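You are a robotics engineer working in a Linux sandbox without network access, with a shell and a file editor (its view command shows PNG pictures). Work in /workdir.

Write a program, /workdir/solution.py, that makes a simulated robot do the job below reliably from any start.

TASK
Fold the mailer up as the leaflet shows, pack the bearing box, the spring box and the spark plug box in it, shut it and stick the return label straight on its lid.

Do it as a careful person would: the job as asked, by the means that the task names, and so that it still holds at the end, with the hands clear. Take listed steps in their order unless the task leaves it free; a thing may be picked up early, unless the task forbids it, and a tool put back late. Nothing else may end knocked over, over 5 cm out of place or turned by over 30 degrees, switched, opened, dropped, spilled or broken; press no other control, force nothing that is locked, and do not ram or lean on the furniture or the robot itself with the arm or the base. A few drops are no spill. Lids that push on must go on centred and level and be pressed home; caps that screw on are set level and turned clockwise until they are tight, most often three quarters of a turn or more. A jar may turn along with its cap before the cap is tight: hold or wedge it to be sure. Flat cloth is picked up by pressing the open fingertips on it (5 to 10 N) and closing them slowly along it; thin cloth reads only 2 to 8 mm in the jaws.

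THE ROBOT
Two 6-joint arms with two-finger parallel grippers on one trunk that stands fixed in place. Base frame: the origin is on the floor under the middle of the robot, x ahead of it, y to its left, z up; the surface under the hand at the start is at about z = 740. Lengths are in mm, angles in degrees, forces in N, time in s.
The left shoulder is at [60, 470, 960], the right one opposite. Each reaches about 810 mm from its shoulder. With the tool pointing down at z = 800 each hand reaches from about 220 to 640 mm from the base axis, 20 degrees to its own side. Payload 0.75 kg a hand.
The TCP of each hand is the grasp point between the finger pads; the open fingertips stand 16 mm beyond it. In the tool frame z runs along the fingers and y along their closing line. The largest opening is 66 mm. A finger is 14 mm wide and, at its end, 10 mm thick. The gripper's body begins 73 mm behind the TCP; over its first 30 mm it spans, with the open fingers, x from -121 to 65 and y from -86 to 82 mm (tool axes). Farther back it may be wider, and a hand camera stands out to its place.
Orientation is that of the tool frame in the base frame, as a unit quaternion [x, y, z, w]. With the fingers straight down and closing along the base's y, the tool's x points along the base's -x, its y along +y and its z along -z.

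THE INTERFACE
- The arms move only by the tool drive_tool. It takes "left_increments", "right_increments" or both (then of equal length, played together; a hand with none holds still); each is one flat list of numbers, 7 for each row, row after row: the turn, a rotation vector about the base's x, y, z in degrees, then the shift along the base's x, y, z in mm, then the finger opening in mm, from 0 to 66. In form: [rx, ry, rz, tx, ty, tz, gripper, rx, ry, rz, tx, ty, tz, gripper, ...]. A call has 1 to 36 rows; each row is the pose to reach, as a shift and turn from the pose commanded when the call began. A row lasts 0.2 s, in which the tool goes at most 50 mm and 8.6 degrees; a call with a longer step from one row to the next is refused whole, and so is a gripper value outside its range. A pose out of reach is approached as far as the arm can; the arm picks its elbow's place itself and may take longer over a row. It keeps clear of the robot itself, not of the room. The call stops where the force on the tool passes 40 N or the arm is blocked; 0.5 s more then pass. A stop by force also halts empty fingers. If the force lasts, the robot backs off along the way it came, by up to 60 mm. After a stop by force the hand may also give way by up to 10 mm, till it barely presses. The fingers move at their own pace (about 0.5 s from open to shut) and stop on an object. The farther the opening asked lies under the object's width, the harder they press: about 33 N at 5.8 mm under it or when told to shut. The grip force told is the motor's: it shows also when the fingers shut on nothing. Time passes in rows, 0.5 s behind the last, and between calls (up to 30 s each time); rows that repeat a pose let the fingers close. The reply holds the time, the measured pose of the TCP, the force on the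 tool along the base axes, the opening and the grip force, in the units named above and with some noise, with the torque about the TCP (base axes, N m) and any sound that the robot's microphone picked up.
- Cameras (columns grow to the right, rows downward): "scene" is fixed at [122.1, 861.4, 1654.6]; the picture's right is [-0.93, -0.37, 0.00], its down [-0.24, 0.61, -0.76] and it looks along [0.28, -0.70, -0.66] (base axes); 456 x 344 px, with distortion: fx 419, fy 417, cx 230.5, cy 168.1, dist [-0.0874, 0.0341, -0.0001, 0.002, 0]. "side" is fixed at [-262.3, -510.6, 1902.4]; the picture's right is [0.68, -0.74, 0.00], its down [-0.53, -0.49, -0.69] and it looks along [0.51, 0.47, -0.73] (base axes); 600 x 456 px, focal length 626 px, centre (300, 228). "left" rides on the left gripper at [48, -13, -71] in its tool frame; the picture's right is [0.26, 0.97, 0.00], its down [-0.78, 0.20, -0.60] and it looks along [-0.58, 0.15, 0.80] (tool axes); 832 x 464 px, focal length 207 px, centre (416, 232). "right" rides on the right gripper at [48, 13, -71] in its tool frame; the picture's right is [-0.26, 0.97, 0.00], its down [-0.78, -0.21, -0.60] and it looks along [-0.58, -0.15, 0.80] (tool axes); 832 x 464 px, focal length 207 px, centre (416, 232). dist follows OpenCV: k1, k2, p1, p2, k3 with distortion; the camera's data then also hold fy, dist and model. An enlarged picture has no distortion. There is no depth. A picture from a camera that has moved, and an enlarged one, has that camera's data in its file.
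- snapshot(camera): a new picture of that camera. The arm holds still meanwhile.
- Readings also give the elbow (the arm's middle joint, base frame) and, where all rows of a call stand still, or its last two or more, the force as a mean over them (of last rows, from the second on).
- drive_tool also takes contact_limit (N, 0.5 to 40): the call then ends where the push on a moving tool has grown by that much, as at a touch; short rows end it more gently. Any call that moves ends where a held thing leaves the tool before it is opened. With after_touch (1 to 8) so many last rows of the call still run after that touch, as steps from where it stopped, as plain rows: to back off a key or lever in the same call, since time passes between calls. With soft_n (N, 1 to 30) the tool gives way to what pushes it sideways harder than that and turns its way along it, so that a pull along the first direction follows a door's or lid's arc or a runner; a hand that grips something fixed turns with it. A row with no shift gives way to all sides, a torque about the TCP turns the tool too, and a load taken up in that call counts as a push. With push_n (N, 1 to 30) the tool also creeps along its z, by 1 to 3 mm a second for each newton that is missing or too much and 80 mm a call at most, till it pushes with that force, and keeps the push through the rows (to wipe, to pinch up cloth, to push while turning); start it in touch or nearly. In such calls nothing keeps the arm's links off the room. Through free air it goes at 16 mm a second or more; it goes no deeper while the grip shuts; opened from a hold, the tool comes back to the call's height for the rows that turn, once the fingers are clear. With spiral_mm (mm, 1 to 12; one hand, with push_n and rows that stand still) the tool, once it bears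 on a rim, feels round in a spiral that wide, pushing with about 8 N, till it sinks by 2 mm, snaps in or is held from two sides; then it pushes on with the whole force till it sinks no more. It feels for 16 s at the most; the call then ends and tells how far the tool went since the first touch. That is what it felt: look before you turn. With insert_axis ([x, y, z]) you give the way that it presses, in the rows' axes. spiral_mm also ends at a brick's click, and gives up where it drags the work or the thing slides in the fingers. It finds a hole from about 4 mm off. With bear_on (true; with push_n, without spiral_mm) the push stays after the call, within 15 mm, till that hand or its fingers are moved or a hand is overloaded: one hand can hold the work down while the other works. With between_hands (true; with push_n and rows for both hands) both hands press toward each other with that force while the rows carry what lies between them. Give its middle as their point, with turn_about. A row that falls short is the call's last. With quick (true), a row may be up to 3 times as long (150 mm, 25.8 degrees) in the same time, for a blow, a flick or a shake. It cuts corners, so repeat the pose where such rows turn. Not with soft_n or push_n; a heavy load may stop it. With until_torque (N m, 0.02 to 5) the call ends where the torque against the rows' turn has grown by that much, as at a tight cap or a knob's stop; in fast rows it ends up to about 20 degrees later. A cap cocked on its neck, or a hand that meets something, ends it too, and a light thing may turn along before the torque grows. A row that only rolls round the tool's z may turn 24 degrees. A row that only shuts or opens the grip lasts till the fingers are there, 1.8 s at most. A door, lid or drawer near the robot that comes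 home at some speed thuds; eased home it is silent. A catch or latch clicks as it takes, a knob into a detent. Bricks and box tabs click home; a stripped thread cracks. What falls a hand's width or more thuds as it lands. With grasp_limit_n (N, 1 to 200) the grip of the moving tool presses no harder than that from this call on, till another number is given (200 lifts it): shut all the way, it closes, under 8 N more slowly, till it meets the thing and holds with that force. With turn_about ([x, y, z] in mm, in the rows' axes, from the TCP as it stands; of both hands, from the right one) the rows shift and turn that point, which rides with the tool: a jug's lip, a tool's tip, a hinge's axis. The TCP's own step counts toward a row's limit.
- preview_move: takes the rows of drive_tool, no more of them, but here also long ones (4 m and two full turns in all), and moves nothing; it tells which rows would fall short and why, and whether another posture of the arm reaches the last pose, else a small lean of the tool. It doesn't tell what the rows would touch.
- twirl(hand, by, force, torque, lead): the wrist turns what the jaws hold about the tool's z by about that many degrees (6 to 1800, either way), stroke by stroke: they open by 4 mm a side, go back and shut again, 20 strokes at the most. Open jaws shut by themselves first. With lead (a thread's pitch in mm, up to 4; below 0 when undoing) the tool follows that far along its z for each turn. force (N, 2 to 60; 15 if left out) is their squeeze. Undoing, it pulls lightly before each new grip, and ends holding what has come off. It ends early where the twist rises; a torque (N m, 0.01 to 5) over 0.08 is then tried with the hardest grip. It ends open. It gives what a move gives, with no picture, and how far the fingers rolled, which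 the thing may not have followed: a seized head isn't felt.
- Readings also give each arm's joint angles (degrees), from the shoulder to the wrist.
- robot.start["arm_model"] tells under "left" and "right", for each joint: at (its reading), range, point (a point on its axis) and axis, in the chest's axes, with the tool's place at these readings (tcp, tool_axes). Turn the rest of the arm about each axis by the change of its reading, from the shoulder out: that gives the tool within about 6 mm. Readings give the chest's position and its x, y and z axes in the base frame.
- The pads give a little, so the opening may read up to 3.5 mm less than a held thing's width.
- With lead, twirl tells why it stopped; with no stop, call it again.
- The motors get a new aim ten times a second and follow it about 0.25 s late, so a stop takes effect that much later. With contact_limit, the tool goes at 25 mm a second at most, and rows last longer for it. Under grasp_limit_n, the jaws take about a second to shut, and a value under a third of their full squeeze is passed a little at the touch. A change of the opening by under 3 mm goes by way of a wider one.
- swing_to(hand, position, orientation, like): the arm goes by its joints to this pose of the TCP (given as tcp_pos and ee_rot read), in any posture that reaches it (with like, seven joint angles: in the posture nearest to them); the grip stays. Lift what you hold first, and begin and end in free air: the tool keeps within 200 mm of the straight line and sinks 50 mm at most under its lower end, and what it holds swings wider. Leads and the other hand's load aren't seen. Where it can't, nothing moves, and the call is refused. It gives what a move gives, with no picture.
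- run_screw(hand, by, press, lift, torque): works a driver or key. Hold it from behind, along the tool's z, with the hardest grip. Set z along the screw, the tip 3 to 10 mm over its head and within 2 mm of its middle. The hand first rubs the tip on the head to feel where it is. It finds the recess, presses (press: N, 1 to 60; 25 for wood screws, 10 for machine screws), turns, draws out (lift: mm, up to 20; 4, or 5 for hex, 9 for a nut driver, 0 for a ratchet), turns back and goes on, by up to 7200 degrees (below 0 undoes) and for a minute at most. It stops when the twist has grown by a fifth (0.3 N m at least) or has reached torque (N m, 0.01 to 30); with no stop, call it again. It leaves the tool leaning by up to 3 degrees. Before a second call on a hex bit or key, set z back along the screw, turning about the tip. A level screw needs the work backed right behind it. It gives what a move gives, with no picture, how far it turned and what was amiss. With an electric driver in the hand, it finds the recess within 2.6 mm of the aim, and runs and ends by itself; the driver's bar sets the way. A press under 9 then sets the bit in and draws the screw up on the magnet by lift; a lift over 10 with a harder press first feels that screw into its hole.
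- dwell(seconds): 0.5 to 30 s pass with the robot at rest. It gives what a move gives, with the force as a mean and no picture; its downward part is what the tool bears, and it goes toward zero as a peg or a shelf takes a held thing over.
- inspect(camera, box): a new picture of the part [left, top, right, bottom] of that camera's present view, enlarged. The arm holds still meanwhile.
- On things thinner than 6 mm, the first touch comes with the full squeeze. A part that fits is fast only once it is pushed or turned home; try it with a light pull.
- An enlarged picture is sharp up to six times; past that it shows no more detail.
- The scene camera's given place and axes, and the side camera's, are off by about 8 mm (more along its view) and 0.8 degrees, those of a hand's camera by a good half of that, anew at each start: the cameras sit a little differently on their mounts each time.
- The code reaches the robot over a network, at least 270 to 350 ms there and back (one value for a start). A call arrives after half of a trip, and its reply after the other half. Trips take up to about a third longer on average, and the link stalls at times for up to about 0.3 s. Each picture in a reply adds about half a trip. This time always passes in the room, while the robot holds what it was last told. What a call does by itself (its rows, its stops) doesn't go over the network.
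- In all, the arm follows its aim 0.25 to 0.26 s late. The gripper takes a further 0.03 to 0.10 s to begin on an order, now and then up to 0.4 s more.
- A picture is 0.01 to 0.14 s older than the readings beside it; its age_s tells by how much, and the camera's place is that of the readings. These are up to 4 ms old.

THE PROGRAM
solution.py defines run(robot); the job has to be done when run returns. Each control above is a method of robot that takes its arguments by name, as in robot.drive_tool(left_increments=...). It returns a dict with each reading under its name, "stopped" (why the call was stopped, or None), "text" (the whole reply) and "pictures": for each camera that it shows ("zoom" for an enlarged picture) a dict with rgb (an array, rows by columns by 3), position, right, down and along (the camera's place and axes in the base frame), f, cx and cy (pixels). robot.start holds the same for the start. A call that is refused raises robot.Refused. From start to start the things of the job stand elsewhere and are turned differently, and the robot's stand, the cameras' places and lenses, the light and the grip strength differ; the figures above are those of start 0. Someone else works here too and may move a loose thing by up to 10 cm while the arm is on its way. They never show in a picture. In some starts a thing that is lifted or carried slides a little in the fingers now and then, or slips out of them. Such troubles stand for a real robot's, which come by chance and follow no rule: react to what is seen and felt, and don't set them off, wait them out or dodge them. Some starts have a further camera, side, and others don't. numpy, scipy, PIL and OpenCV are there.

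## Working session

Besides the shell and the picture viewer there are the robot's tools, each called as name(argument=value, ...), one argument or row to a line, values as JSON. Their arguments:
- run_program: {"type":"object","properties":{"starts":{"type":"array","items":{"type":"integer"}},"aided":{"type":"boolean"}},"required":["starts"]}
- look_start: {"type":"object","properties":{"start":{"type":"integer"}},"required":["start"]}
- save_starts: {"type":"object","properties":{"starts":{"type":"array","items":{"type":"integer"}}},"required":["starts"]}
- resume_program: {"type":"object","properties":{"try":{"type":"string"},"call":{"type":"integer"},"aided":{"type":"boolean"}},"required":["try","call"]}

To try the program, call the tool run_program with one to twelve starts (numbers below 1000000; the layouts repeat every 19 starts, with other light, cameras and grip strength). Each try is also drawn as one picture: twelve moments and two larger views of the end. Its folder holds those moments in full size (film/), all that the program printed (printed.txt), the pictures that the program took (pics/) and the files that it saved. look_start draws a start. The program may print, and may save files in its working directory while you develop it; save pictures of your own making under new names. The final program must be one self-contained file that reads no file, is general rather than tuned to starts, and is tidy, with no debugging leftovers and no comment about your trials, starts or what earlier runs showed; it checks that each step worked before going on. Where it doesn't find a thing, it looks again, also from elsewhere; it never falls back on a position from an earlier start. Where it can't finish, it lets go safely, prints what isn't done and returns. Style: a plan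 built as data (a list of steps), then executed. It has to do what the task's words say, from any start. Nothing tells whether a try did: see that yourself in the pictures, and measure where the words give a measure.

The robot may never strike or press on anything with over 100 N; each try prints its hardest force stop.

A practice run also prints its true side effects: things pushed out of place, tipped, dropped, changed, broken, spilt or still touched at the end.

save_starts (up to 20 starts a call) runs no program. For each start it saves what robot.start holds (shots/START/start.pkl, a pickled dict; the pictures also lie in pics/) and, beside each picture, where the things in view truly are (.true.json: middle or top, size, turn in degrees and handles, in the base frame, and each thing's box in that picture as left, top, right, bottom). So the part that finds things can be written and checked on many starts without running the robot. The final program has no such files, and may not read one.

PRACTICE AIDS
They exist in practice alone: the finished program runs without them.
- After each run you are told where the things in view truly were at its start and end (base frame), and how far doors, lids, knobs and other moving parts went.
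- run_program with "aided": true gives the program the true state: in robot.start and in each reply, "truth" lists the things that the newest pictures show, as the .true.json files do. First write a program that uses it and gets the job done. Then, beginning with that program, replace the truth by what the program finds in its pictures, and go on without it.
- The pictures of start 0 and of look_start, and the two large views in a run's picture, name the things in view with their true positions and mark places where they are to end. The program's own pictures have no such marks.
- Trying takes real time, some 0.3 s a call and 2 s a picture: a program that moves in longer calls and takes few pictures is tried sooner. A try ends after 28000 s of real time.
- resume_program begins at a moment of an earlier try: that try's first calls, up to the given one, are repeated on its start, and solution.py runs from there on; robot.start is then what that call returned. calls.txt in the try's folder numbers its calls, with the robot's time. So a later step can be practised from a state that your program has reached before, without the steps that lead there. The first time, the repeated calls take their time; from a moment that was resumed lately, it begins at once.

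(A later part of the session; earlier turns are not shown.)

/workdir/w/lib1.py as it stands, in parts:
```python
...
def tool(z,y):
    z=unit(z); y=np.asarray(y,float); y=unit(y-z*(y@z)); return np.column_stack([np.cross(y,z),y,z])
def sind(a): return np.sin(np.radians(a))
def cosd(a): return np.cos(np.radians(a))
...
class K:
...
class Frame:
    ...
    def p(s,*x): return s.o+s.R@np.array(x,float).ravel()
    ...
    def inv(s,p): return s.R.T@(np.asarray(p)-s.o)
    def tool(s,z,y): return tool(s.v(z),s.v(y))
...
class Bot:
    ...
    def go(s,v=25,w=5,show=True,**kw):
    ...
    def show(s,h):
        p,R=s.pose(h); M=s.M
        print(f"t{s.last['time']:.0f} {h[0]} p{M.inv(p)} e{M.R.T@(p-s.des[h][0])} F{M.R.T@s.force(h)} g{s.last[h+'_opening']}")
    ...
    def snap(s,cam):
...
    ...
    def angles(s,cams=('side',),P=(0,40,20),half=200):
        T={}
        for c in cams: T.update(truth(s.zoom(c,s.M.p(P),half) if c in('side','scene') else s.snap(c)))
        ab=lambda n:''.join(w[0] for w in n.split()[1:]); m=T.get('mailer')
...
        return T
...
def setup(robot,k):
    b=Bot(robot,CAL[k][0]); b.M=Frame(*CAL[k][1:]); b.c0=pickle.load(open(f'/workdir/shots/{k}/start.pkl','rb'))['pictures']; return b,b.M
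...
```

View /workdir/w/a.png

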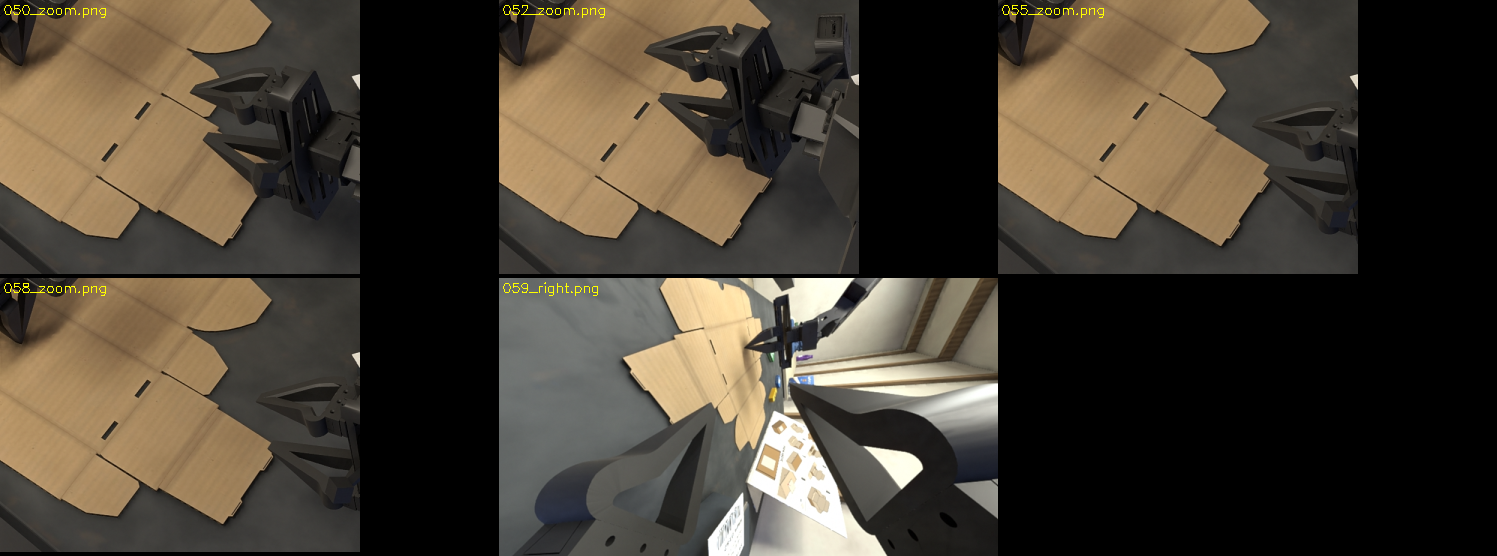

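```bash
cd /workdir && ls && cat w/lib1.py && cat w/exp.py
```

```text
pics
runs
shots
solution.py
start0
w
import numpy as np, cv2, pickle
from scipy.spatial.transform import Rotation as Rot
np.set_printoptions(precision=1, suppress=True, linewidth=200)
HANDS=('left','right'); TIP=16.
def unit(v):
    v=np.asarray(v,float); return v/np.linalg.norm(v)
def rot(axis,deg): return Rot.from_rotvec(unit(axis)*np.radians(deg)).as_matrix()
def rv(R): return np.degrees(Rot.from_matrix(R).as_rotvec())
def vr(v): return Rot.from_rotvec(np.radians(v)).as_matrix()
def tool(z,y):
    z=unit(z); y=np.asarray(y,float); y=unit(y-z*(y@z)); return np.column_stack([np.cross(y,z),y,z])
def sind(a): return np.sin(np.radians(a))
def cosd(a): return np.cos(np.radians(a))
DOWN=tool([0,0,-1],[0,1,0])
def project(c,P):
    P=np.asarray(P,float)-np.asarray(c['position'],float)
    z=P@np.asarray(c['along']); x=P@np.asarray(c['right'])/z; y=P@np.asarray(c['down'])/z
    if c.get('dist') is not None:
        k1,k2,p1,p2,k3=c['dist']; r2=x*x+y*y; s=1+k1*r2+k2*r2*r2+k3*r2**3
        x,y=x*s+2*p1*x*y+p2*(r2+2*x*x), y*s+p1*(r2+2*y*y)+2*p2*x*y
    return np.stack([c['cx']+c['f']*x,c['cy']+c.get('fy',c['f'])*y],-1)
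SHOULDER={'left':np.array([60.,470,960]),'right':np.array([60.,-470,960])}
QSIGN={'left':np.array([-1,1,1,-1,1,-1.]),'right':np.ones(6)}
UPPER=np.array([59.55,0,300.]); FORE=300.; HAND=199.8
QLO=np.radians([-175,-104,2,-175,-105,-175]); QHI=np.radians([175,70,178,175,126,175])
def Ry(a): c,s=np.cos(a),np.sin(a); return np.array([[c,0,s],[0,1,0],[-s,0,c]])
def Rz(a): c,s=np.cos(a),np.sin(a); return np.array([[c,-s,0],[s,c,0],[0,0,1]])
def joints(reply,h): return np.radians(np.delete(reply[h+'_joint angles'],2))*QSIGN[h]
def chain(h,q):
    R0=Rz(q[0]); R1=R0@Ry(q[1]); e=SHOULDER[h]+R1@UPPER; R2=R1@Ry(q[2]); w=e+R2[:,2]*FORE
    R3=R2@Rz(q[3]); R4=R3@Ry(q[4]); R=R4@Rz(q[5]); p=w+R[:,2]*HAND
    pts=np.array([SHOULDER[h],SHOULDER[h],e,w,w,w]); ax=np.array([[0,0,1],R0[:,1],R0[:,1],R2[:,2],R3[:,1],R4[:,2]])
    return p,R,pts,ax
def fk(h,q): return chain(h,q)[:2]
def ik(h,p,R,near=None):
    w=p-R[:,2]*HAND-SHOULDER[h]; a=np.arctan2(w[1],w[0]); r=np.hypot(w[0],w[1]); d=np.linalg.norm(w); L=np.linalg.norm(UPPER); o=np.arctan2(UPPER[0],UPPER[2])
    c=(d*d-L*L-FORE**2)/(2*L*FORE)
    if abs(c)>1: return None
    e=np.arccos(c); s=np.arctan2(r,w[2])-np.arctan2(FORE*np.sin(e),L+FORE*np.cos(e))-o; e+=o
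    W=(Rz(a)@Ry(s+e)).T@R; best=None
    for sg in (1,-1):
        t=sg*np.arccos(np.clip(W[2,2],-1,1)); f=np.arctan2(sg*W[1,2],sg*W[0,2]); ro=np.arctan2(sg*W[2,1],-sg*W[2,0])
        q=np.array([a,s,e,f,t,ro])
        if near is None: return q
        if best is None or np.abs(q-near).sum()<np.abs(best-near).sum(): best=q
    return best
def inlim(q,m=3): return q is not None and np.all(q>QLO+np.radians(m)) and np.all(q<QHI-np.radians(m))
STIFF=np.array([180,260,500,70,280,10.])
def gtorque(h,q):
    p,R,pts,ax=chain(h,q); e,w=pts[2],pts[3]; s=pts[0]
    ms=[(0.79,s+(e-s)*.85,1),(0.32,e+(w-e)*.35,2),(0.41,e+(w-e)*.85,3),(0.115,w+R[:,2]*47,4),(0.65,w+R[:,2]*95-R[:,0]*12,5)]
    t=np.zeros(6)
    for m,c,j in ms: t[:j+1]+=(ax[:j+1]*np.cross((c-pts[:j+1])/1000,[0,0,-9.81*m])).sum(1)
    return t
def jac(h,q):
    p,R,pts,ax=chain(h,q); return np.cross(ax,(p+R[:,2]*TIP-pts)/1000)
def sag(h,q):
    t=gtorque(h,q)
    return np.radians(t*[0,.18,.125,1,.6,2.8]),np.radians(np.array([.17,.43,.3,.25,.33,.2])+abs(t)*[0,.095,.04,0,0,0])
class K:
    "key pose: p = point between the fingertips, R, opening g, push f (N), n rows, side: which fingertip p means"
    def __init__(s,p=None,R=None,g=None,f=None,n=None,side=0,joint=False): s.p,s.R,s.g,s.f,s.n,s.side,s.joint=p,R,g,f,n,side,joint
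class Frame:
    def __init__(s,c,yaw,z=740):
        s.o=np.array([c[0],c[1],z],float); s.R=rot([0,0,1],yaw)
    def p(s,*x): return s.o+s.R@np.array(x,float).ravel()
    def v(s,*x): return s.R@np.array(x,float).ravel()
    def inv(s,p): return s.R.T@(np.asarray(p)-s.o)
    def tool(s,z,y): return tool(s.v(z),s.v(y))
def truth(r): return {t['name']:t for t in r.get('truth',[])}
class Bot:
    def __init__(s,robot,off):
        s.r=robot; s.last=robot.start; s.off=dict(zip(HANDS,np.radians(off))); s.M=None
        s.cmd={};s.des={};s.sign={h:np.zeros(6) for h in HANDS}; s.q={}; s.g={h:robot.start[h+'_opening'] for h in HANDS}
        st=None; s.t0=0
        if robot.start['time']>0:
            d='/workdir/runs/'+RESUME[0]; t=float([l.split()[1] for l in open(d+'/calls.txt') if l.split()[0]==str(RESUME[1])][0])
            st=min([l for l in logs(d) if l['kw']!='pic'],key=lambda l:abs(l['r']['time']-t))['state']
        if st: s.cmd,s.des,s.sign,s.q,s.g=st
        else:
            for h in HANDS: s.sync(h)
    def qread(s,h):
        L=s.last; q=joints(L,h); return ik(h,np.array(L[h+'_tcp_pos']),Rot.from_quat(L[h+'_ee_rot']).as_matrix(),q)
    def pose(s,h):
        p,R=fk(h,s.qread(h)+s.off[h]); return p+R[:,2]*TIP,R
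    def sync(s,h):
        q=s.qread(h); p,R=fk(h,q-sag(h,q)[0])
        s.last=s.r.swing_to(hand=h,position=list(p),orientation=list(Rot.from_matrix(R).as_quat()),like=s.last[h+'_joint angles'])
        s.cmd[h]=(p,R); s.q[h]=q+s.off[h]; s.des[h]=(*s.pose(h),np.zeros(3))
    def path(s,h,keys,v,w):
        p,R,f=s.des[h]; g=s.g[h]; q=s.q[h]; out=[]
        for k in keys:
            R1=R if k.R is None else k.R; g1=g if k.g is None else k.g; f1=np.zeros(3) if k.f is None else np.asarray(k.f,float)
            p1=p if k.p is None else np.asarray(k.p,float)-R1[:,1]*k.side*g1/2; d=rv(R1@R.T)
            if k.joint:
                q0=q; q1=ik(h,p1-R1[:,2]*TIP,R1); n=int(np.degrees(abs(q1-q0)).dot([.25,.25,.25,.12,.15,.12]))+2
                assert inlim(q1),(h,np.degrees(q1))
            else: n=k.n or max(1,int(np.ceil(max(np.linalg.norm(p1-p)/v,np.linalg.norm(d)/w))))
            for t in np.arange(1,n+1)/n:
                if k.joint: q=q0+(q1-q0)*t; pt,Rt=fk(h,q); pt=pt+Rt[:,2]*TIP
                else:
                    pt,Rt=p+(p1-p)*t,vr(d*t)@R; q=ik(h,pt-Rt[:,2]*TIP,Rt,q); assert inlim(q,1),(h,pt,None if q is None else np.degrees(q))
                out.append((pt,Rt,f+(f1-f)*t,g+(g1-g)*t if k.n else g1,q))
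            p,R,f,g=p1,R1,f1,g1
        return out
    def go(s,v=25,w=5,show=True,**kw):
        paths={h:s.path(h,kw.pop(h),v,w) for h in HANDS if h in kw}; n=max(map(len,paths.values())); rows={h:[] for h in paths}
        prev={h:s.cmd[h] for h in paths}
        for i in range(n):
            new={}
            for h,P in paths.items():
                p,R,f,g,q=P[min(i,len(P)-1)]; tq=jac(h,q)@f/STIFF; tq0=jac(h,q)@s.des[h][2]/STIFF
                s.sign[h]=np.clip(s.sign[h]+np.degrees(q+tq-s.q[h]-tq0)/.08,-1,1); s.q[h]=q; s.des[h]=(p,R,f); s.g[h]=g
                c,b=sag(h,q); new[h]=fk(h,q-s.off[h]-c+b*s.sign[h]+tq)
            m=int(max(max(np.linalg.norm(new[h][0]-prev[h][0])/49,np.linalg.norm(rv(new[h][1]@prev[h][1].T))/8.5) for h in paths))+1
            for h in paths:
                rows[h]+=[(prev[h][0]+(new[h][0]-prev[h][0])*t,vr(rv(new[h][1]@prev[h][1].T)*t)@prev[h][1],s.g[h]) for t in np.arange(1,m+1)/m]
            prev=new
        for a in range(0,len(next(iter(rows.values()))),36):
            args={h+'_increments':[float(x) for p,R,g in rows[h][a:a+36] for x in (*rv(R@s.cmd[h][1].T),*(p-s.cmd[h][0]),g)] for h in rows}
            s.last=s.r.drive_tool(**args,**kw)
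            for h in rows: s.cmd[h]=rows[h][a:a+36][-1][:2]
            s.rec(kw)
            if s.last['stopped']: raise RuntimeError(s.last['stopped'])
        if show:
            for h in rows: s.show(h)
        extra=[l for l in s.last['text'].split('\n') if not l.startswith(('left','right','chest','time','stop'))]
        if extra: print('   ',extra)
    def force(s,h):
        "push of the fingertips on the world, from the joints' deflection"
        q=s.qread(h); c,b=sag(h,q); t=(ik(h,*s.cmd[h],q)-q+c-b*s.sign[h])*STIFF
        return np.linalg.solve(jac(h,q)[:3],t[:3])
    def show(s,h):
        p,R=s.pose(h); M=s.M
        print(f"t{s.last['time']:.0f} {h[0]} p{M.inv(p)} e{M.R.T@(p-s.des[h][0])} F{M.R.T@s.force(h)} g{s.last[h+'_opening']}")
    def rec(s,kw,pic=None,r=None):
        with open('log.pkl','ab') as f: pickle.dump(dict(state=(s.cmd,s.des,s.sign,s.q,s.g),kw=kw,pic=pic,r={k:v for k,v in (r or s.last).items() if k not in('pictures','text','arm_model')}),f)
    def snap(s,cam):
        r=s.r.snapshot(camera=cam); s.rec('pic',r['pictures'],{**s.last,**r}); return r
    def zoom(s,cam,P,half):
        c=s.c0[cam]; u,v=project(c,P); d=half*c['f']/((np.asarray(P)-c['position'])@c['along'])
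        H,W=c['rgb'].shape[:2]; dx=d*W/H
        r=s.r.inspect(camera=cam,box=[int(round(x)) for x in (max(0,u-dx),max(0,v-d),min(W,u+dx),min(H,v+d))]); s.rec('pic',r['pictures'],{**s.last,**r}); return r
    def angles(s,cams=('side',),P=(0,40,20),half=200):
        T={}
        for c in cams: T.update(truth(s.zoom(c,s.M.p(P),half) if c in('side','scene') else s.snap(c)))
        ab=lambda n:''.join(w[0] for w in n.split()[1:]); m=T.get('mailer')
        print('   ',' '.join(f"{ab(n)}={t['now']:.1f}" for n,t in sorted(T.items()) if 'now' in t and abs(t['now'])>.5),'|',(m['centre'],m['yaw'],m['tilt']) if m else '')
        return T
CAL={0:([[.8,.44,-.56,-.96,2.9,-.3],[.12,.2,-.14,-.06,.78,-1.0]],(370.2,-21.1),-84.0),13:([[.63,-.13,-.01,-1.37,.07,1.2],[1.22,.15,.03,-2.66,-2.07,2.3]],(330.6,15.8),-88.24)}
def pick(h,p,R):
    "R or R rolled half a turn, whichever keeps the roll joint nearer its middle"
    return min((R,R@np.diag([-1,-1,1.])),key=lambda R:abs(ik(h,p-R[:,2]*TIP,R)[5]))
def setup(robot,k):
    b=Bot(robot,CAL[k][0]); b.M=Frame(*CAL[k][1:]); b.c0=pickle.load(open(f'/workdir/shots/{k}/start.pkl','rb'))['pictures']; return b,b.M
def logs(d):
    out=[]
    with open(d+'/log.pkl','rb') as f:
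        while True:
            try: out.append(pickle.load(f))
            except EOFError: return out
Z=np.array([0,0,1.])
def arc(M,H,u,r,a,t,sd,g,n=None,lift=0):
    u=unit(u); R=M.tool(-u*sind(t)-Z*cosd(t),u*sd)
    return K(M.p(np.asarray(H)+u*r*cosd(a)+Z*(r*sind(a)+lift)),R,g,side=sd,n=n)
def run(robot):
    b,M=setup(robot,0)
    H=np.array([103.,0,0]); u=(1,0,0); sd=-1; g=60
    A=lambda r,a,t,n=None,lift=0,g=60: arc(M,H,u,r,a,t,sd,g,n,lift)
    ang=lambda: b.angles(('side',),P=(150,0,30),half=130)
    b.go(right=[A(118,36,45,5),A(105,45,70,8)]); ang()
    b.go(right=[A(100,60,70,5),A(95,75,70,5)]); ang()
    b.go(right=[A(110,45,70,8),A(160,30,70,6)]); ang()
    b.last=robot.dwell(seconds=20); ang()
    b.snap('right')
```

View /workdir/start0/pics/000_scene.png

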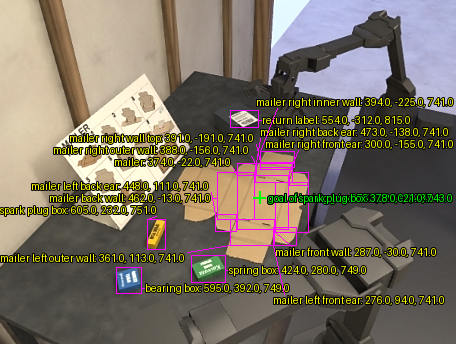

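View /workdir/start0/pics/000_side.png

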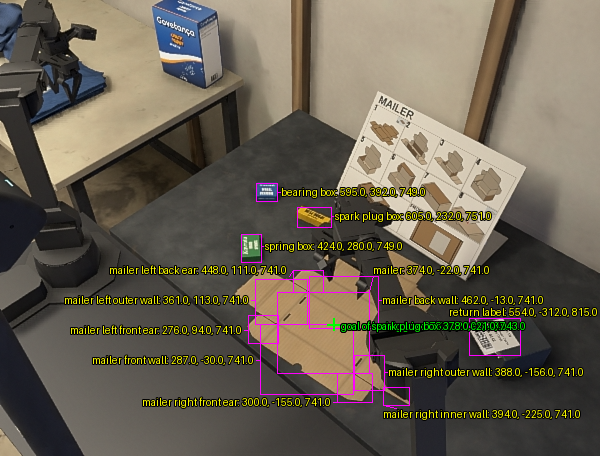

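```bash
cd /workdir && ls pics w runs && ls runs/002_start0/pics | head -40 && cat w/cal.py && cat w/last.sh w/mont.py && cat shots/0/pics/000_side.true.json | head -120
```

```text
pics:

runs:
002_start0
003_start0
004_start0
005_start0
006_start0
006_start13
007_start13
008_start0
009_start0
010_start0
011_start0
012_start0
013_start0
014_start0
015_start0

w:
a.png
b.png
cal.py
exp.py
fits.pkl
geo.py
kin.py
last.sh
lib0.py
lib1.py
mont.py
t.py
000_left.json
000_left.png
000_right.json
000_right.png
000_scene.json
000_scene.png
000_side.json
000_side.png
002_zoom.json
002_zoom.png
003_zoom.json
003_zoom.png
004_zoom.json
004_zoom.png
005_zoom.json
005_zoom.png
006_zoom.json
006_zoom.png
008_zoom.json
008_zoom.png
009_zoom.json
009_zoom.png
010_zoom.json
010_zoom.png
011_zoom.json
011_zoom.png
012_zoom.json
012_zoom.png
013_zoom.json
013_zoom.png
014_zoom.json
014_zoom.png
015_zoom.json
015_zoom.png
import sys,pickle,numpy as np,cv2
exec(open('/workdir/w/lib0.py').read()); exec(open('/workdir/w/kin.py').read())
from scipy.optimize import least_squares
from scipy.ndimage import map_coordinates
def logs(d):
    out=[]
    with open(d+'/log.pkl','rb') as f:
        while True:
            try: out.append(pickle.load(f))
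            except EOFError: return out
HALF=[(0,-109),(5,-110.3),(9,-114),(10.5,-119.5),(100,-119.5),(100,-117.5),(127,-115),(151.5,-101.5),(151.5,-63),(148.5,-60),(148.4,-57.5),(166,-57.5),(166,-53.5),(233,-50.5),(233,-40),(236,-38),(236,-20),(233,-18),(233,18),(236,20),(236,38),(233,40),(233,50.5),(166,53.5),(166,57.5),(148.4,57.5),(148.5,60),(151.5,63),(151.5,101.5),(127,115),(100,117.5),(100,119.5),(100,122.5),(110,127),(122,136),(135,152),(145,168),(145,203),(92,222),(92,229.5),(87,229.5),(87,265),(84,275),(77,282.5),(66.5,285.5),(0,285.5)]
def outline(H=HALF):
    H=np.array(H,float); return np.vstack([H,(H[::-1]*[-1,1])[1:-1]])
def samples(poly,step=5,z=3):
    P=[];T=[]
    for a,b in zip(poly,np.roll(poly,-1,0)):
        L=np.linalg.norm(b-a)
        if L<8: continue
        n=int(L/step)
        for t in (np.arange(n)+.5)/n: P.append([*(a+(b-a)*t),z]); T.append([*((b-a)/L),0])
    return np.array(P),np.array(T)
def camRT(c): return np.column_stack([c['right'],c['down'],c['along']]),np.array(c['position'],float)
def withpose(c,R,t): return dict(c,position=t,right=R[:,0],down=R[:,1],along=R[:,2])
def finger_mask(c,p,R,g,grow=9):
    m=np.zeros(c['rgb'].shape[:2],np.uint8)
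    for s in (1,-1):
        V=np.array([(x*w,s*(g/2+y),16-d) for d,w,ys in ((0,5,(0,1)),(58,29,(5,26)),(70,29,(6,26))) for x in (1,-1) for y in ys])
        uv=project(c,p+V@R.T); cv2.fillConvexPoly(m,cv2.convexHull(np.clip(uv,-3000,3000).astype(np.int32)),1)
    return cv2.dilate(m,np.ones((2*grow+1,)*2,np.uint8))
def cardness(rgb):
    f=rgb.astype(np.float32); return f[...,0]-f[...,2]*.8
def fit_cam(c,P,T,mask=None,ranges=(30,20,12,8,5,3,3,2)):
    img=cardness(c['rgb']); R0,t0=camRT(c); x=np.zeros(6); H,W=img.shape
    cam=lambda x: withpose(c,Rot.from_rotvec(x[:3]/57.3).as_matrix()@R0,t0+x[3:])
    for r in ranges:
        im=cv2.GaussianBlur(img,(0,0),max(.6,r/10)); cc=cam(x)
        uv=project(cc,P); t=project(cc,P+T*.5)-uv; n=np.stack([t[:,1],-t[:,0]],1); n/=np.linalg.norm(n,axis=1)[:,None]
        n*=np.sign(((project(cc,P+np.cross(T,[0,0,1])*.5)-uv)*n).sum(1))[:,None]
        ok=((P-cc['position'])@cc['along']>20)&(uv[:,0]>3)&(uv[:,0]<W-4)&(uv[:,1]>3)&(uv[:,1]<H-4)
        s=np.arange(-r-1,r+1.01,.5); S=uv[:,None]+n[:,None]*s[None,:,None]
        v=map_coordinates(im,[S[...,1]-.5,S[...,0]-.5],order=1,mode='nearest'); g=v[:,:-2]-v[:,2:]
        if mask is not None: g[map_coordinates(mask,[S[...,1],S[...,0]],order=0,mode='nearest')[:,1:-1]>0]=0
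        k=np.clip((g*np.exp(-.5*(s[1:-1]/r)**2)).argmax(1),1,g.shape[1]-2); i=np.arange(len(k))
        a,b,d=g[i,k-1],g[i,k],g[i,k+1]; off=s[1:-1][k]+.5*np.clip(.5*(a-d)/(a-2*b+d-1e-6),-1,1)
        ok&=b>.35*np.percentile(b[ok],85); q=uv+n*off[:,None]
        res=lambda x: np.r_[((project(cam(x),P[ok])-q[ok])*n[ok]).sum(1),x[:3]/6*r/5,x[3:]/15*r/5]
        o=least_squares(res,x,loss='cauchy',f_scale=max(.3,r/5)); x=o.x
    e=o.fun[:-6]
    return cam(x),x,np.median(abs(e)),(abs(e)<.7).sum(),(P[ok],q[ok],n[ok],e)
def draw(c,poly,z=3):
    im=c['rgb'][:,:,::-1].copy(); ok=(poly-c['position'])@c['along']>10
    uv=project(c,poly)
    for i in range(len(uv)):
        if ok[i] and ok[i-1]: cv2.line(im,tuple((uv[i]*16-8).astype(int)),tuple((uv[i-1]*16-8).astype(int)),(0,255,0),1,cv2.LINE_AA,4)
    return im
def gtorque(h,q):
    p,R,pts,ax=chain(h,q); e,w=pts[2],pts[3]; s=pts[0]
    ms=[(0.79,s+(e-s)*.85,1),(0.32,e+(w-e)*.35,2),(0.41,e+(w-e)*.85,3),(0.115,w+R[:,2]*47,4),(0.65,w+R[:,2]*95-R[:,0]*12,5)]
    t=np.zeros(6)
    for m,c,j in ms:
        for k in range(j+1): t[k]+=ax[k]@np.cross((c-pts[k])/1000,[0,0,-9.81*m])
    return t
#!/bin/bash
# usage: last.sh cols scale pattern
cd /workdir; D=$(ls -d runs/* | tail -1); python3 w/mont.py w/a.png ${1:-4} ${2:-1} $(ls $D/pics/*.png | grep -v 000_ | grep -E "${3:-.}")
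import sys, cv2, numpy as np
def mont(files, out, cols=3, scale=1.0, labels=None):
    ims=[cv2.imread(f) if isinstance(f,str) else f for f in files]
    if scale!=1: ims=[cv2.resize(i,None,fx=scale,fy=scale,interpolation=cv2.INTER_AREA if scale<1 else cv2.INTER_CUBIC) for i in ims]
    h=max(i.shape[0] for i in ims); w=max(i.shape[1] for i in ims)
    rows=(len(ims)+cols-1)//cols
    M=np.zeros((rows*h,cols*w,3),np.uint8)
    for k,i in enumerate(ims):
        r,c=divmod(k,cols); M[r*h:r*h+i.shape[0],c*w:c*w+i.shape[1]]=i
        l=labels[k] if labels else (files[k].split('/')[-1] if isinstance(files[k],str) else str(k))
        cv2.putText(M,l,(c*w+3,r*h+14),0,0.45,(0,255,255),1)
    cv2.imwrite(out,M)
if __name__=='__main__':
    mont(sys.argv[4:],sys.argv[1],int(sys.argv[2]),float(sys.argv[3]))
{"time_s": 0.0, "things": [{"name": "mailer", "centre": [374.0, -22.0, 741.0], "size": [206.0, 113.0, 3.0], "yaw": -84.0, "tilt": 0, "foot_top_z": [740.0, 743.0], "box": [277, 292, 369, 373]}, {"name": "bearing box", "centre": [595.0, 392.0, 749.0], "size": [54.0, 54.0, 19.0], "yaw": -48.0, "tilt": 0, "foot_top_z": [740.0, 759.0], "box": [256, 183, 277, 201]}, {"name": "mailer inside", "top": [378.0, -21.0, 743.0], "size": [162.0, 86.0], "yaw": -84.0}, {"name": "spring box", "centre": [424.0, 280.0, 749.0], "size": [75.0, 46.0, 18.0], "yaw": 48.0, "tilt": 0, "foot_top_z": [740.0, 758.0], "box": [241, 234, 261, 262]}, {"name": "spark plug box", "centre": [605.0, 232.0, 751.0], "size": [88.0, 24.0, 22.0], "yaw": 101.0, "tilt": 0, "foot_top_z": [740.0, 762.0], "box": [297, 207, 331, 227]}, {"name": "return label", "centre": [554.0, -312.0, 815.0], "size": [70.0, 80.0, 0.0], "yaw": -120.0, "tilt": 0, "foot_top_z": [814.0, 816.0], "box": [469, 318, 520, 355]}, {"name": "mailer front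 wall", "centre": [287.0, -30.0, 741.0], "moves": "turns", "axis": [-0.1, 1.0, 0.0], "pivot": [318.0, -27.0, 741.0], "now": 0.0, "shut_open": [90.0, 0.0], "box": [260, 324, 353, 394]}, {"name": "mailer right outer wall", "centre": [388.0, -156.0, 741.0], "moves": "turns", "axis": [-1.0, -0.1, 0.0], "pivot": [384.0, -125.0, 741.0], "now": -0.0, "shut_open": [90.0, 0.0], "box": [354, 355, 384, 390]}, {"name": "mailer right front ear", "centre": [300.0, -155.0, 741.0], "handles": [[306.0, -174.0, 741.0]], "moves": "turns", "axis": [-1.0, -0.1, 0.0], "pivot": [296.0, -130.0, 741.0], "now": -0.0, "shut_open": [90.0, 0.0], "box": [337, 373, 372, 402]}, {"name": "mailer right wall top", "centre": [391.0, -191.0, 741.0], "moves": "turns", "axis": [-1.0, -0.1, 0.0], "pivot": [391.0, -187.0, 741.0], "now": 0.0, "shut_open": [90.0, 0.0]}, {"name": "mailer back wall", "centre": [462.0, -13.0, 741.0], "moves": "turns", "axis": [0.1, -1.0, 0.0], "pivot": [430.0, -16.0, 741.0], "now": -0.0, "shut_open": [90.0, 0.0], "box": [309, 276, 378, 328]}, {"name": "mailer right back ear", "centre": [473.0, -138.0, 741.0], "handles": [[471.0, -157.0, 741.0]], "moves": "turns", "axis": [-1.0, -0.1, 0.0], "pivot": [472.0, -112.0, 741.0], "now": 0.0, "shut_open": [90.0, 0.0]}, {"name": "mailer right inner wall", "centre": [394.0, -225.0, 741.0], "handles": [[397.0, -248.0, 741.0]], "moves": "turns", "axis": [-1.0, -0.1, 0.0], "pivot": [391.0, -194.0, 741.0], "now": 0.0, "shut_open": [90.0, 0.0], "box": [383, 387, 409, 405]}, {"name": "mailer left front ear", "centre": [276.0, 94.0, 741.0], "handles": [[278.0, 114.0, 741.0]], "moves": "turns", "axis": [1.0, 0.1, 0.0], "pivot": [276.0, 69.0, 741.0], "now": -0.0, "shut_open": [90.0, 0.0], "box": [248, 315, 278, 343]}, {"name": "mailer left outer wall",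 "centre": [361.0, 113.0, 741.0], "moves": "turns", "axis": [1.0, 0.1, 0.0], "pivot": [364.0, 81.0, 741.0], "now": -0.0, "shut_open": [90.0, 0.0], "box": [255, 279, 307, 324]}, {"name": "mailer left back ear", "centre": [448.0, 111.0, 741.0], "handles": [[442.0, 130.0, 741.0]], "moves": "turns", "axis": [1.0, 0.1, 0.0], "pivot": [453.0, 86.0, 741.0], "now": 0.0, "shut_open": [90.0, 0.0], "box": [293, 270, 323, 292]}]}
```

```bash
cd /workdir && python3 w/mont.py w/a.png 4 0.6 runs/002_start0/pics/0{02,03,04,05,06,08,09,10,11,12,13,14}_zoom.png
```

```text
(no output)
```

View /workdir/w/a.png

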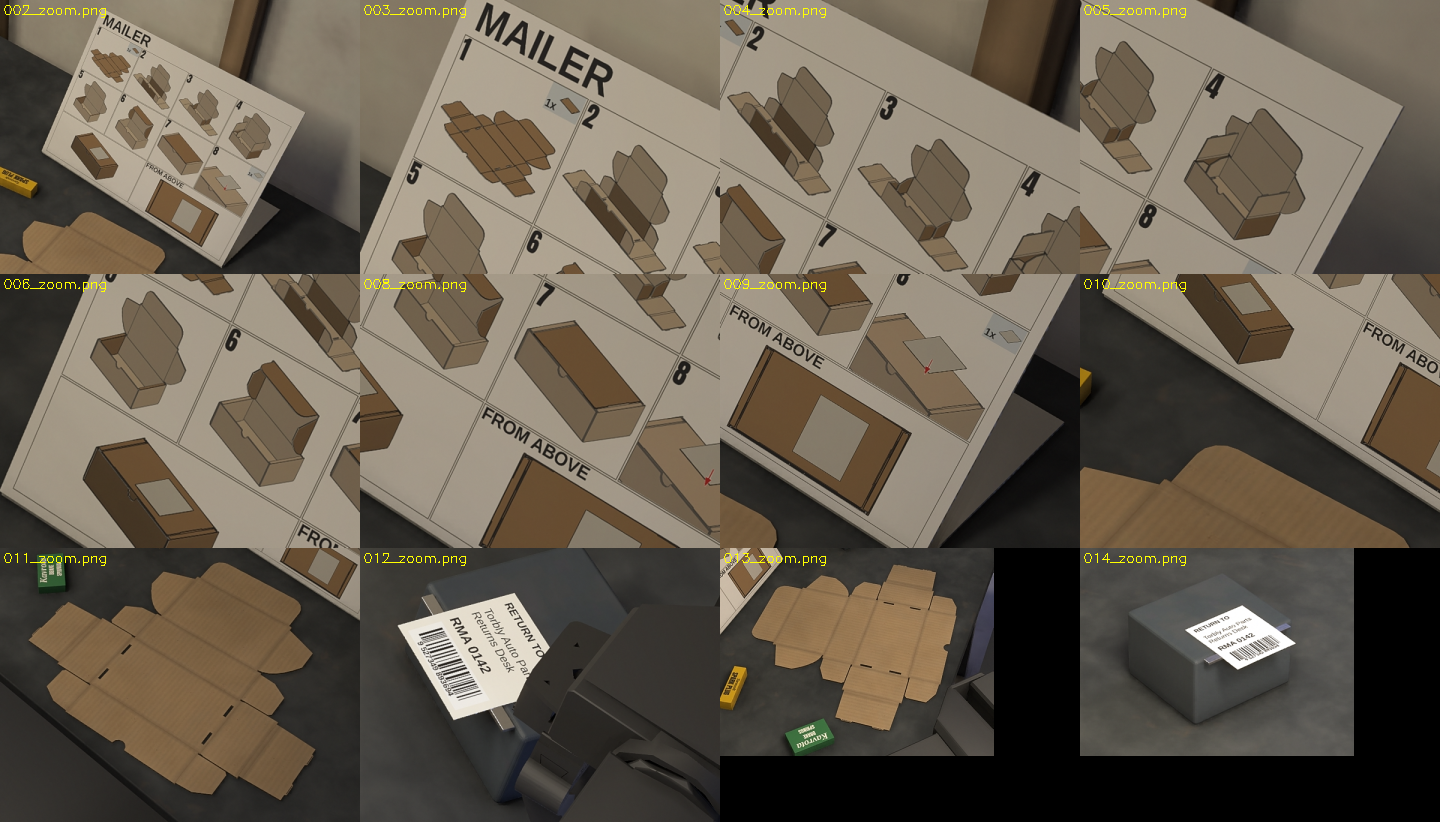

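```bash
cd /workdir && cat > w/exp.py <<'E'
def chainpose(h1,h2,h3,d):
    "point d along the inner wall from its hinge, and the wall's angle"
    x=103.3+62.9*cosd(h1)+6.9*cosd(h1+h2)+d*cosd(h1+h2+h3); z=1.5+62.9*sind(h1)+6.9*sind(h1+h2)+d*sind(h1+h2+h3)
    return np.array([x,0,z]),h1+h2+h3
def run(robot):
    b,M=setup(robot,0)
    u=np.array([1.,0,0]); sd=-1
    T=lambda el: M.tool(-u*cosd(el)-Z*sind(el),u*sd*sind(el)-sd*Z*cosd(el))
    ang=lambda: b.angles(('side',),P=(150,0,50),half=130)
    b.show('right'); p=M.inv(b.des['right'][0]+b.des['right'][1][:,1]*sd*30); print(p)
    b.go(right=[K(M.p(p+[-8,0,-10]),T(56),60,side=sd,n=5)]); ang()
    b.go(right=[K(M.p(p+[-18,0,-22]),T(50),60,side=sd,n=5)]); ang(); b.snap('right')
    b.go(right=[K(M.p(p+[-18,0,-22]),T(50),0,side=sd,n=10)]); ang(); b.snap('right')
    def C(h1,h2,h3,d=33,g=0,n=4):
        P,a=chainpose(h1,h2,h3,d); return K(M.p(P),T(a),g,n=n)
    b.go(right=[C(30,10,10),C(45,7,7),C(60,3,3),C(75,0,0),C(90,0,0)]); ang()
    P,a=chainpose(90,0,0,33)
    b.go(right=[K(M.p(P),T(90),60,n=4),K(M.p(P+[15,0,40]),T(80),60,n=6),K(M.p(P+[15,0,70]),T(80),60,n=3)]); ang()
    b.last=robot.dwell(seconds=20); ang()
    b.snap('right')
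E
(echo "RESUME=('013_start0',37)"; cat w/lib1.py w/exp.py) > solution.py
```

```text
(no output)
```

resume_program(
  try="013_start0",
  call=37,
  aided=true,
)

```text
start 0: the program ran to its end; ended at 95 s after 15 calls; force stops 0; side effects: return box is still touched; picture: runs/016_start0/film.png
truly, at the start (base frame, mm): mailer middle [374.0, -22.0, 741.0], turned -84.0 degrees; bearing box middle [595.0, 392.0, 749.0], turned -48.0 degrees; mailer inside top [378.0, -21.0, 743.0], turned -84.0 degrees; spring box middle [424.0, 280.0, 749.0], turned 48.0 degrees; spark plug box middle [605.0, 232.0, 751.0], turned 101.0 degrees; return label middle [554.0, -312.0, 815.0], turned -120.0 degrees; mailer front wall middle [287.0, -30.0, 741.0], turned to 0.0 degrees (shut 90.0, open 0.0); mailer right outer wall middle [388.0, -156.0, 741.0], turned to -0.0 degrees (shut 90.0, open 0.0); mailer right front ear middle [300.0, -155.0, 741.0], turned to -0.0 degrees (shut 90.0, open 0.0); mailer right wall top middle [391.0, -191.0, 741.0], turned to 0.0 degrees (shut 90.0, open 0.0); mailer back wall middle [462.0, -13.0, 741.0], turned to -0.0 degrees (shut 90.0, open 0.0); mailer right back ear middle [473.0, -138.0, 741.0], turned to 0.0 degrees (shut 90.0, open 0.0); mailer right inner wall middle [394.0, -225.0, 741.0], turned to 0.0 degrees (shut 90.0, open 0.0); mailer left front ear middle [276.0, 94.0, 741.0], turned to -0.0 degrees (shut 90.0, open 0.0); mailer left outer wall middle [361.0, 113.0, 741.0], turned to -0.0 degrees (shut 90.0, open 0.0); mailer left back ear middle [448.0, 111.0, 741.0], turned to 0.0 degrees (shut 90.0, open 0.0)
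truly, at the end (base frame, mm): mailer middle [375.0, -20.0, 741.0], turned -84.0 degrees; bearing box middle [595.0, 392.0, 749.0], turned -48.0 degrees; mailer inside top [379.0, -20.0, 743.0], turned -84.0 degrees; spring box middle [424.0, 280.0, 749.0], turned 48.0 degrees; spark plug box middle [605.0, 232.0, 751.0], turned 101.0 degrees; return label middle [554.0, -312.0, 815.0], turned -120.0 degrees; mailer front wall middle [288.0, -30.0, 742.0], turned to 0.0 degrees (shut 90.0, open 0.0); mailer back wall middle [463.0, -10.0, 741.0], turned to 0.0 degrees (shut 90.0, open 0.0); mailer left outer wall middle [360.0, 114.0, 742.0], turned to 0.0 degrees (shut 90.0, open 0.0); mailer left back ear middle [448.0, 114.0, 742.0], turned to 0.0 degrees (shut 90.0, open 0.0); mailer left front ear middle [275.0, 94.0, 742.0], turned to 0.0 degrees (shut 90.0, open 0.0); mailer left wall top middle [356.0, 148.0, 742.0], turned to -0.0 degrees (shut 90.0, open 0.0); mailer left inner wall middle [353.0, 182.0, 742.0], turned to -0.0 degrees (shut 90.0, open 0.0); mailer right outer wall middle [391.0, -154.0, 743.0], turned to 1.9 degrees (shut 90.0, open 0.0); mailer lid middle [549.0, -1.0, 742.0], turned to -0.0 degrees (shut 90.0, open 0.0); mailer right inner wall middle [397.0, -212.0, 769.0], turned to 37.5 degrees (shut 90.0, open 0.0)
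truly, parts that move: mailer front wall turns from 90 (shut) to 0 (open) degrees: 0 at the start, 0 to 0 on the way, 0 at the end; mailer right outer wall turns from 90 (shut) to 0 (open) degrees: -0 at the start, -0.2 to 15.6 on the way, 1.9 at the end; mailer right front ear turns from 90 (shut) to 0 (open) degrees: -0 at the start, -0 to -0 on the way, 0 at the end; mailer right wall top turns from 90 (shut) to 0 (open) degrees: 0 at the start, -0.1 to 38.4 on the way, 11.8 at the end; mailer back wall turns from 90 (shut) to 0 (open) degrees: -0 at the start, -0 to -0 on the way, 0 at the end; mailer right back ear turns from 90 (shut) to 0 (open) degrees: 0 at the start, 0 to 0 on the way, 0 at the end; mailer right inner wall turns from 90 (shut) to 0 (open) degrees: 0 at the start, 0 to 72.1 on the way, 37.5 at the end; mailer left front ear turns from 90 (shut) to 0 (open) degrees: -0 at the start, -0 to -0 on the way, 0 at the end
t54 r p[187.4   1.1  77.2] e[3.  1.1 0.2] F[-1.  -2.2 -0.4] g60.2
[210.4   0.   62. ]
t56 r p[181.5   2.2  70.1] e[4.  2.2 1.3] F[-1.6 -3.8 -1.4] g60.2
    riw=14.8 rwt=38.3 | ([374.0, -21.0, 741.0], -84.0, 0)
t58 r p[175.3   5.7  73.7] e[ 5.9  5.7 14.4] F[-19.1  13.8 -28.9] g59.5
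    riw=63.0 rwt=1.2 | ([375.0, -20.0, 741.0], -84.0, 0)
t62 r p[190.3   5.7  57.9] e[-2.1  5.7 17.9] F[-10.5  11.1 -29. ] g0.0
    riw=71.8 | ([375.0, -20.0, 741.0], -84.0, 0)
t68 r p[103.8  -1.1 105.2] e[ 0.5 -1.1  0.9] F[-4.1  5.7 -3.6] g0.0
    riw=37.5 row=1.9 rwt=11.8 | ([375.0, -20.0, 741.0], -84.0, 0)
t73 r p[119.4   0.1 174.3] e[ 1.1  0.1 -0. ] F[-2.2  1.6 -0.7] g60.2
    riw=37.5 row=1.9 | ([375.0, -20.0, 741.0], -84.0, 0)
    riw=37.5 row=1.9 | ([375.0, -20.0, 741.0], -84.0, 0)
```

```bash
cd /workdir && w/last.sh 4 0.55 . && ls runs/016_start0/pics/*.png | wc -l
```

```text
9
```

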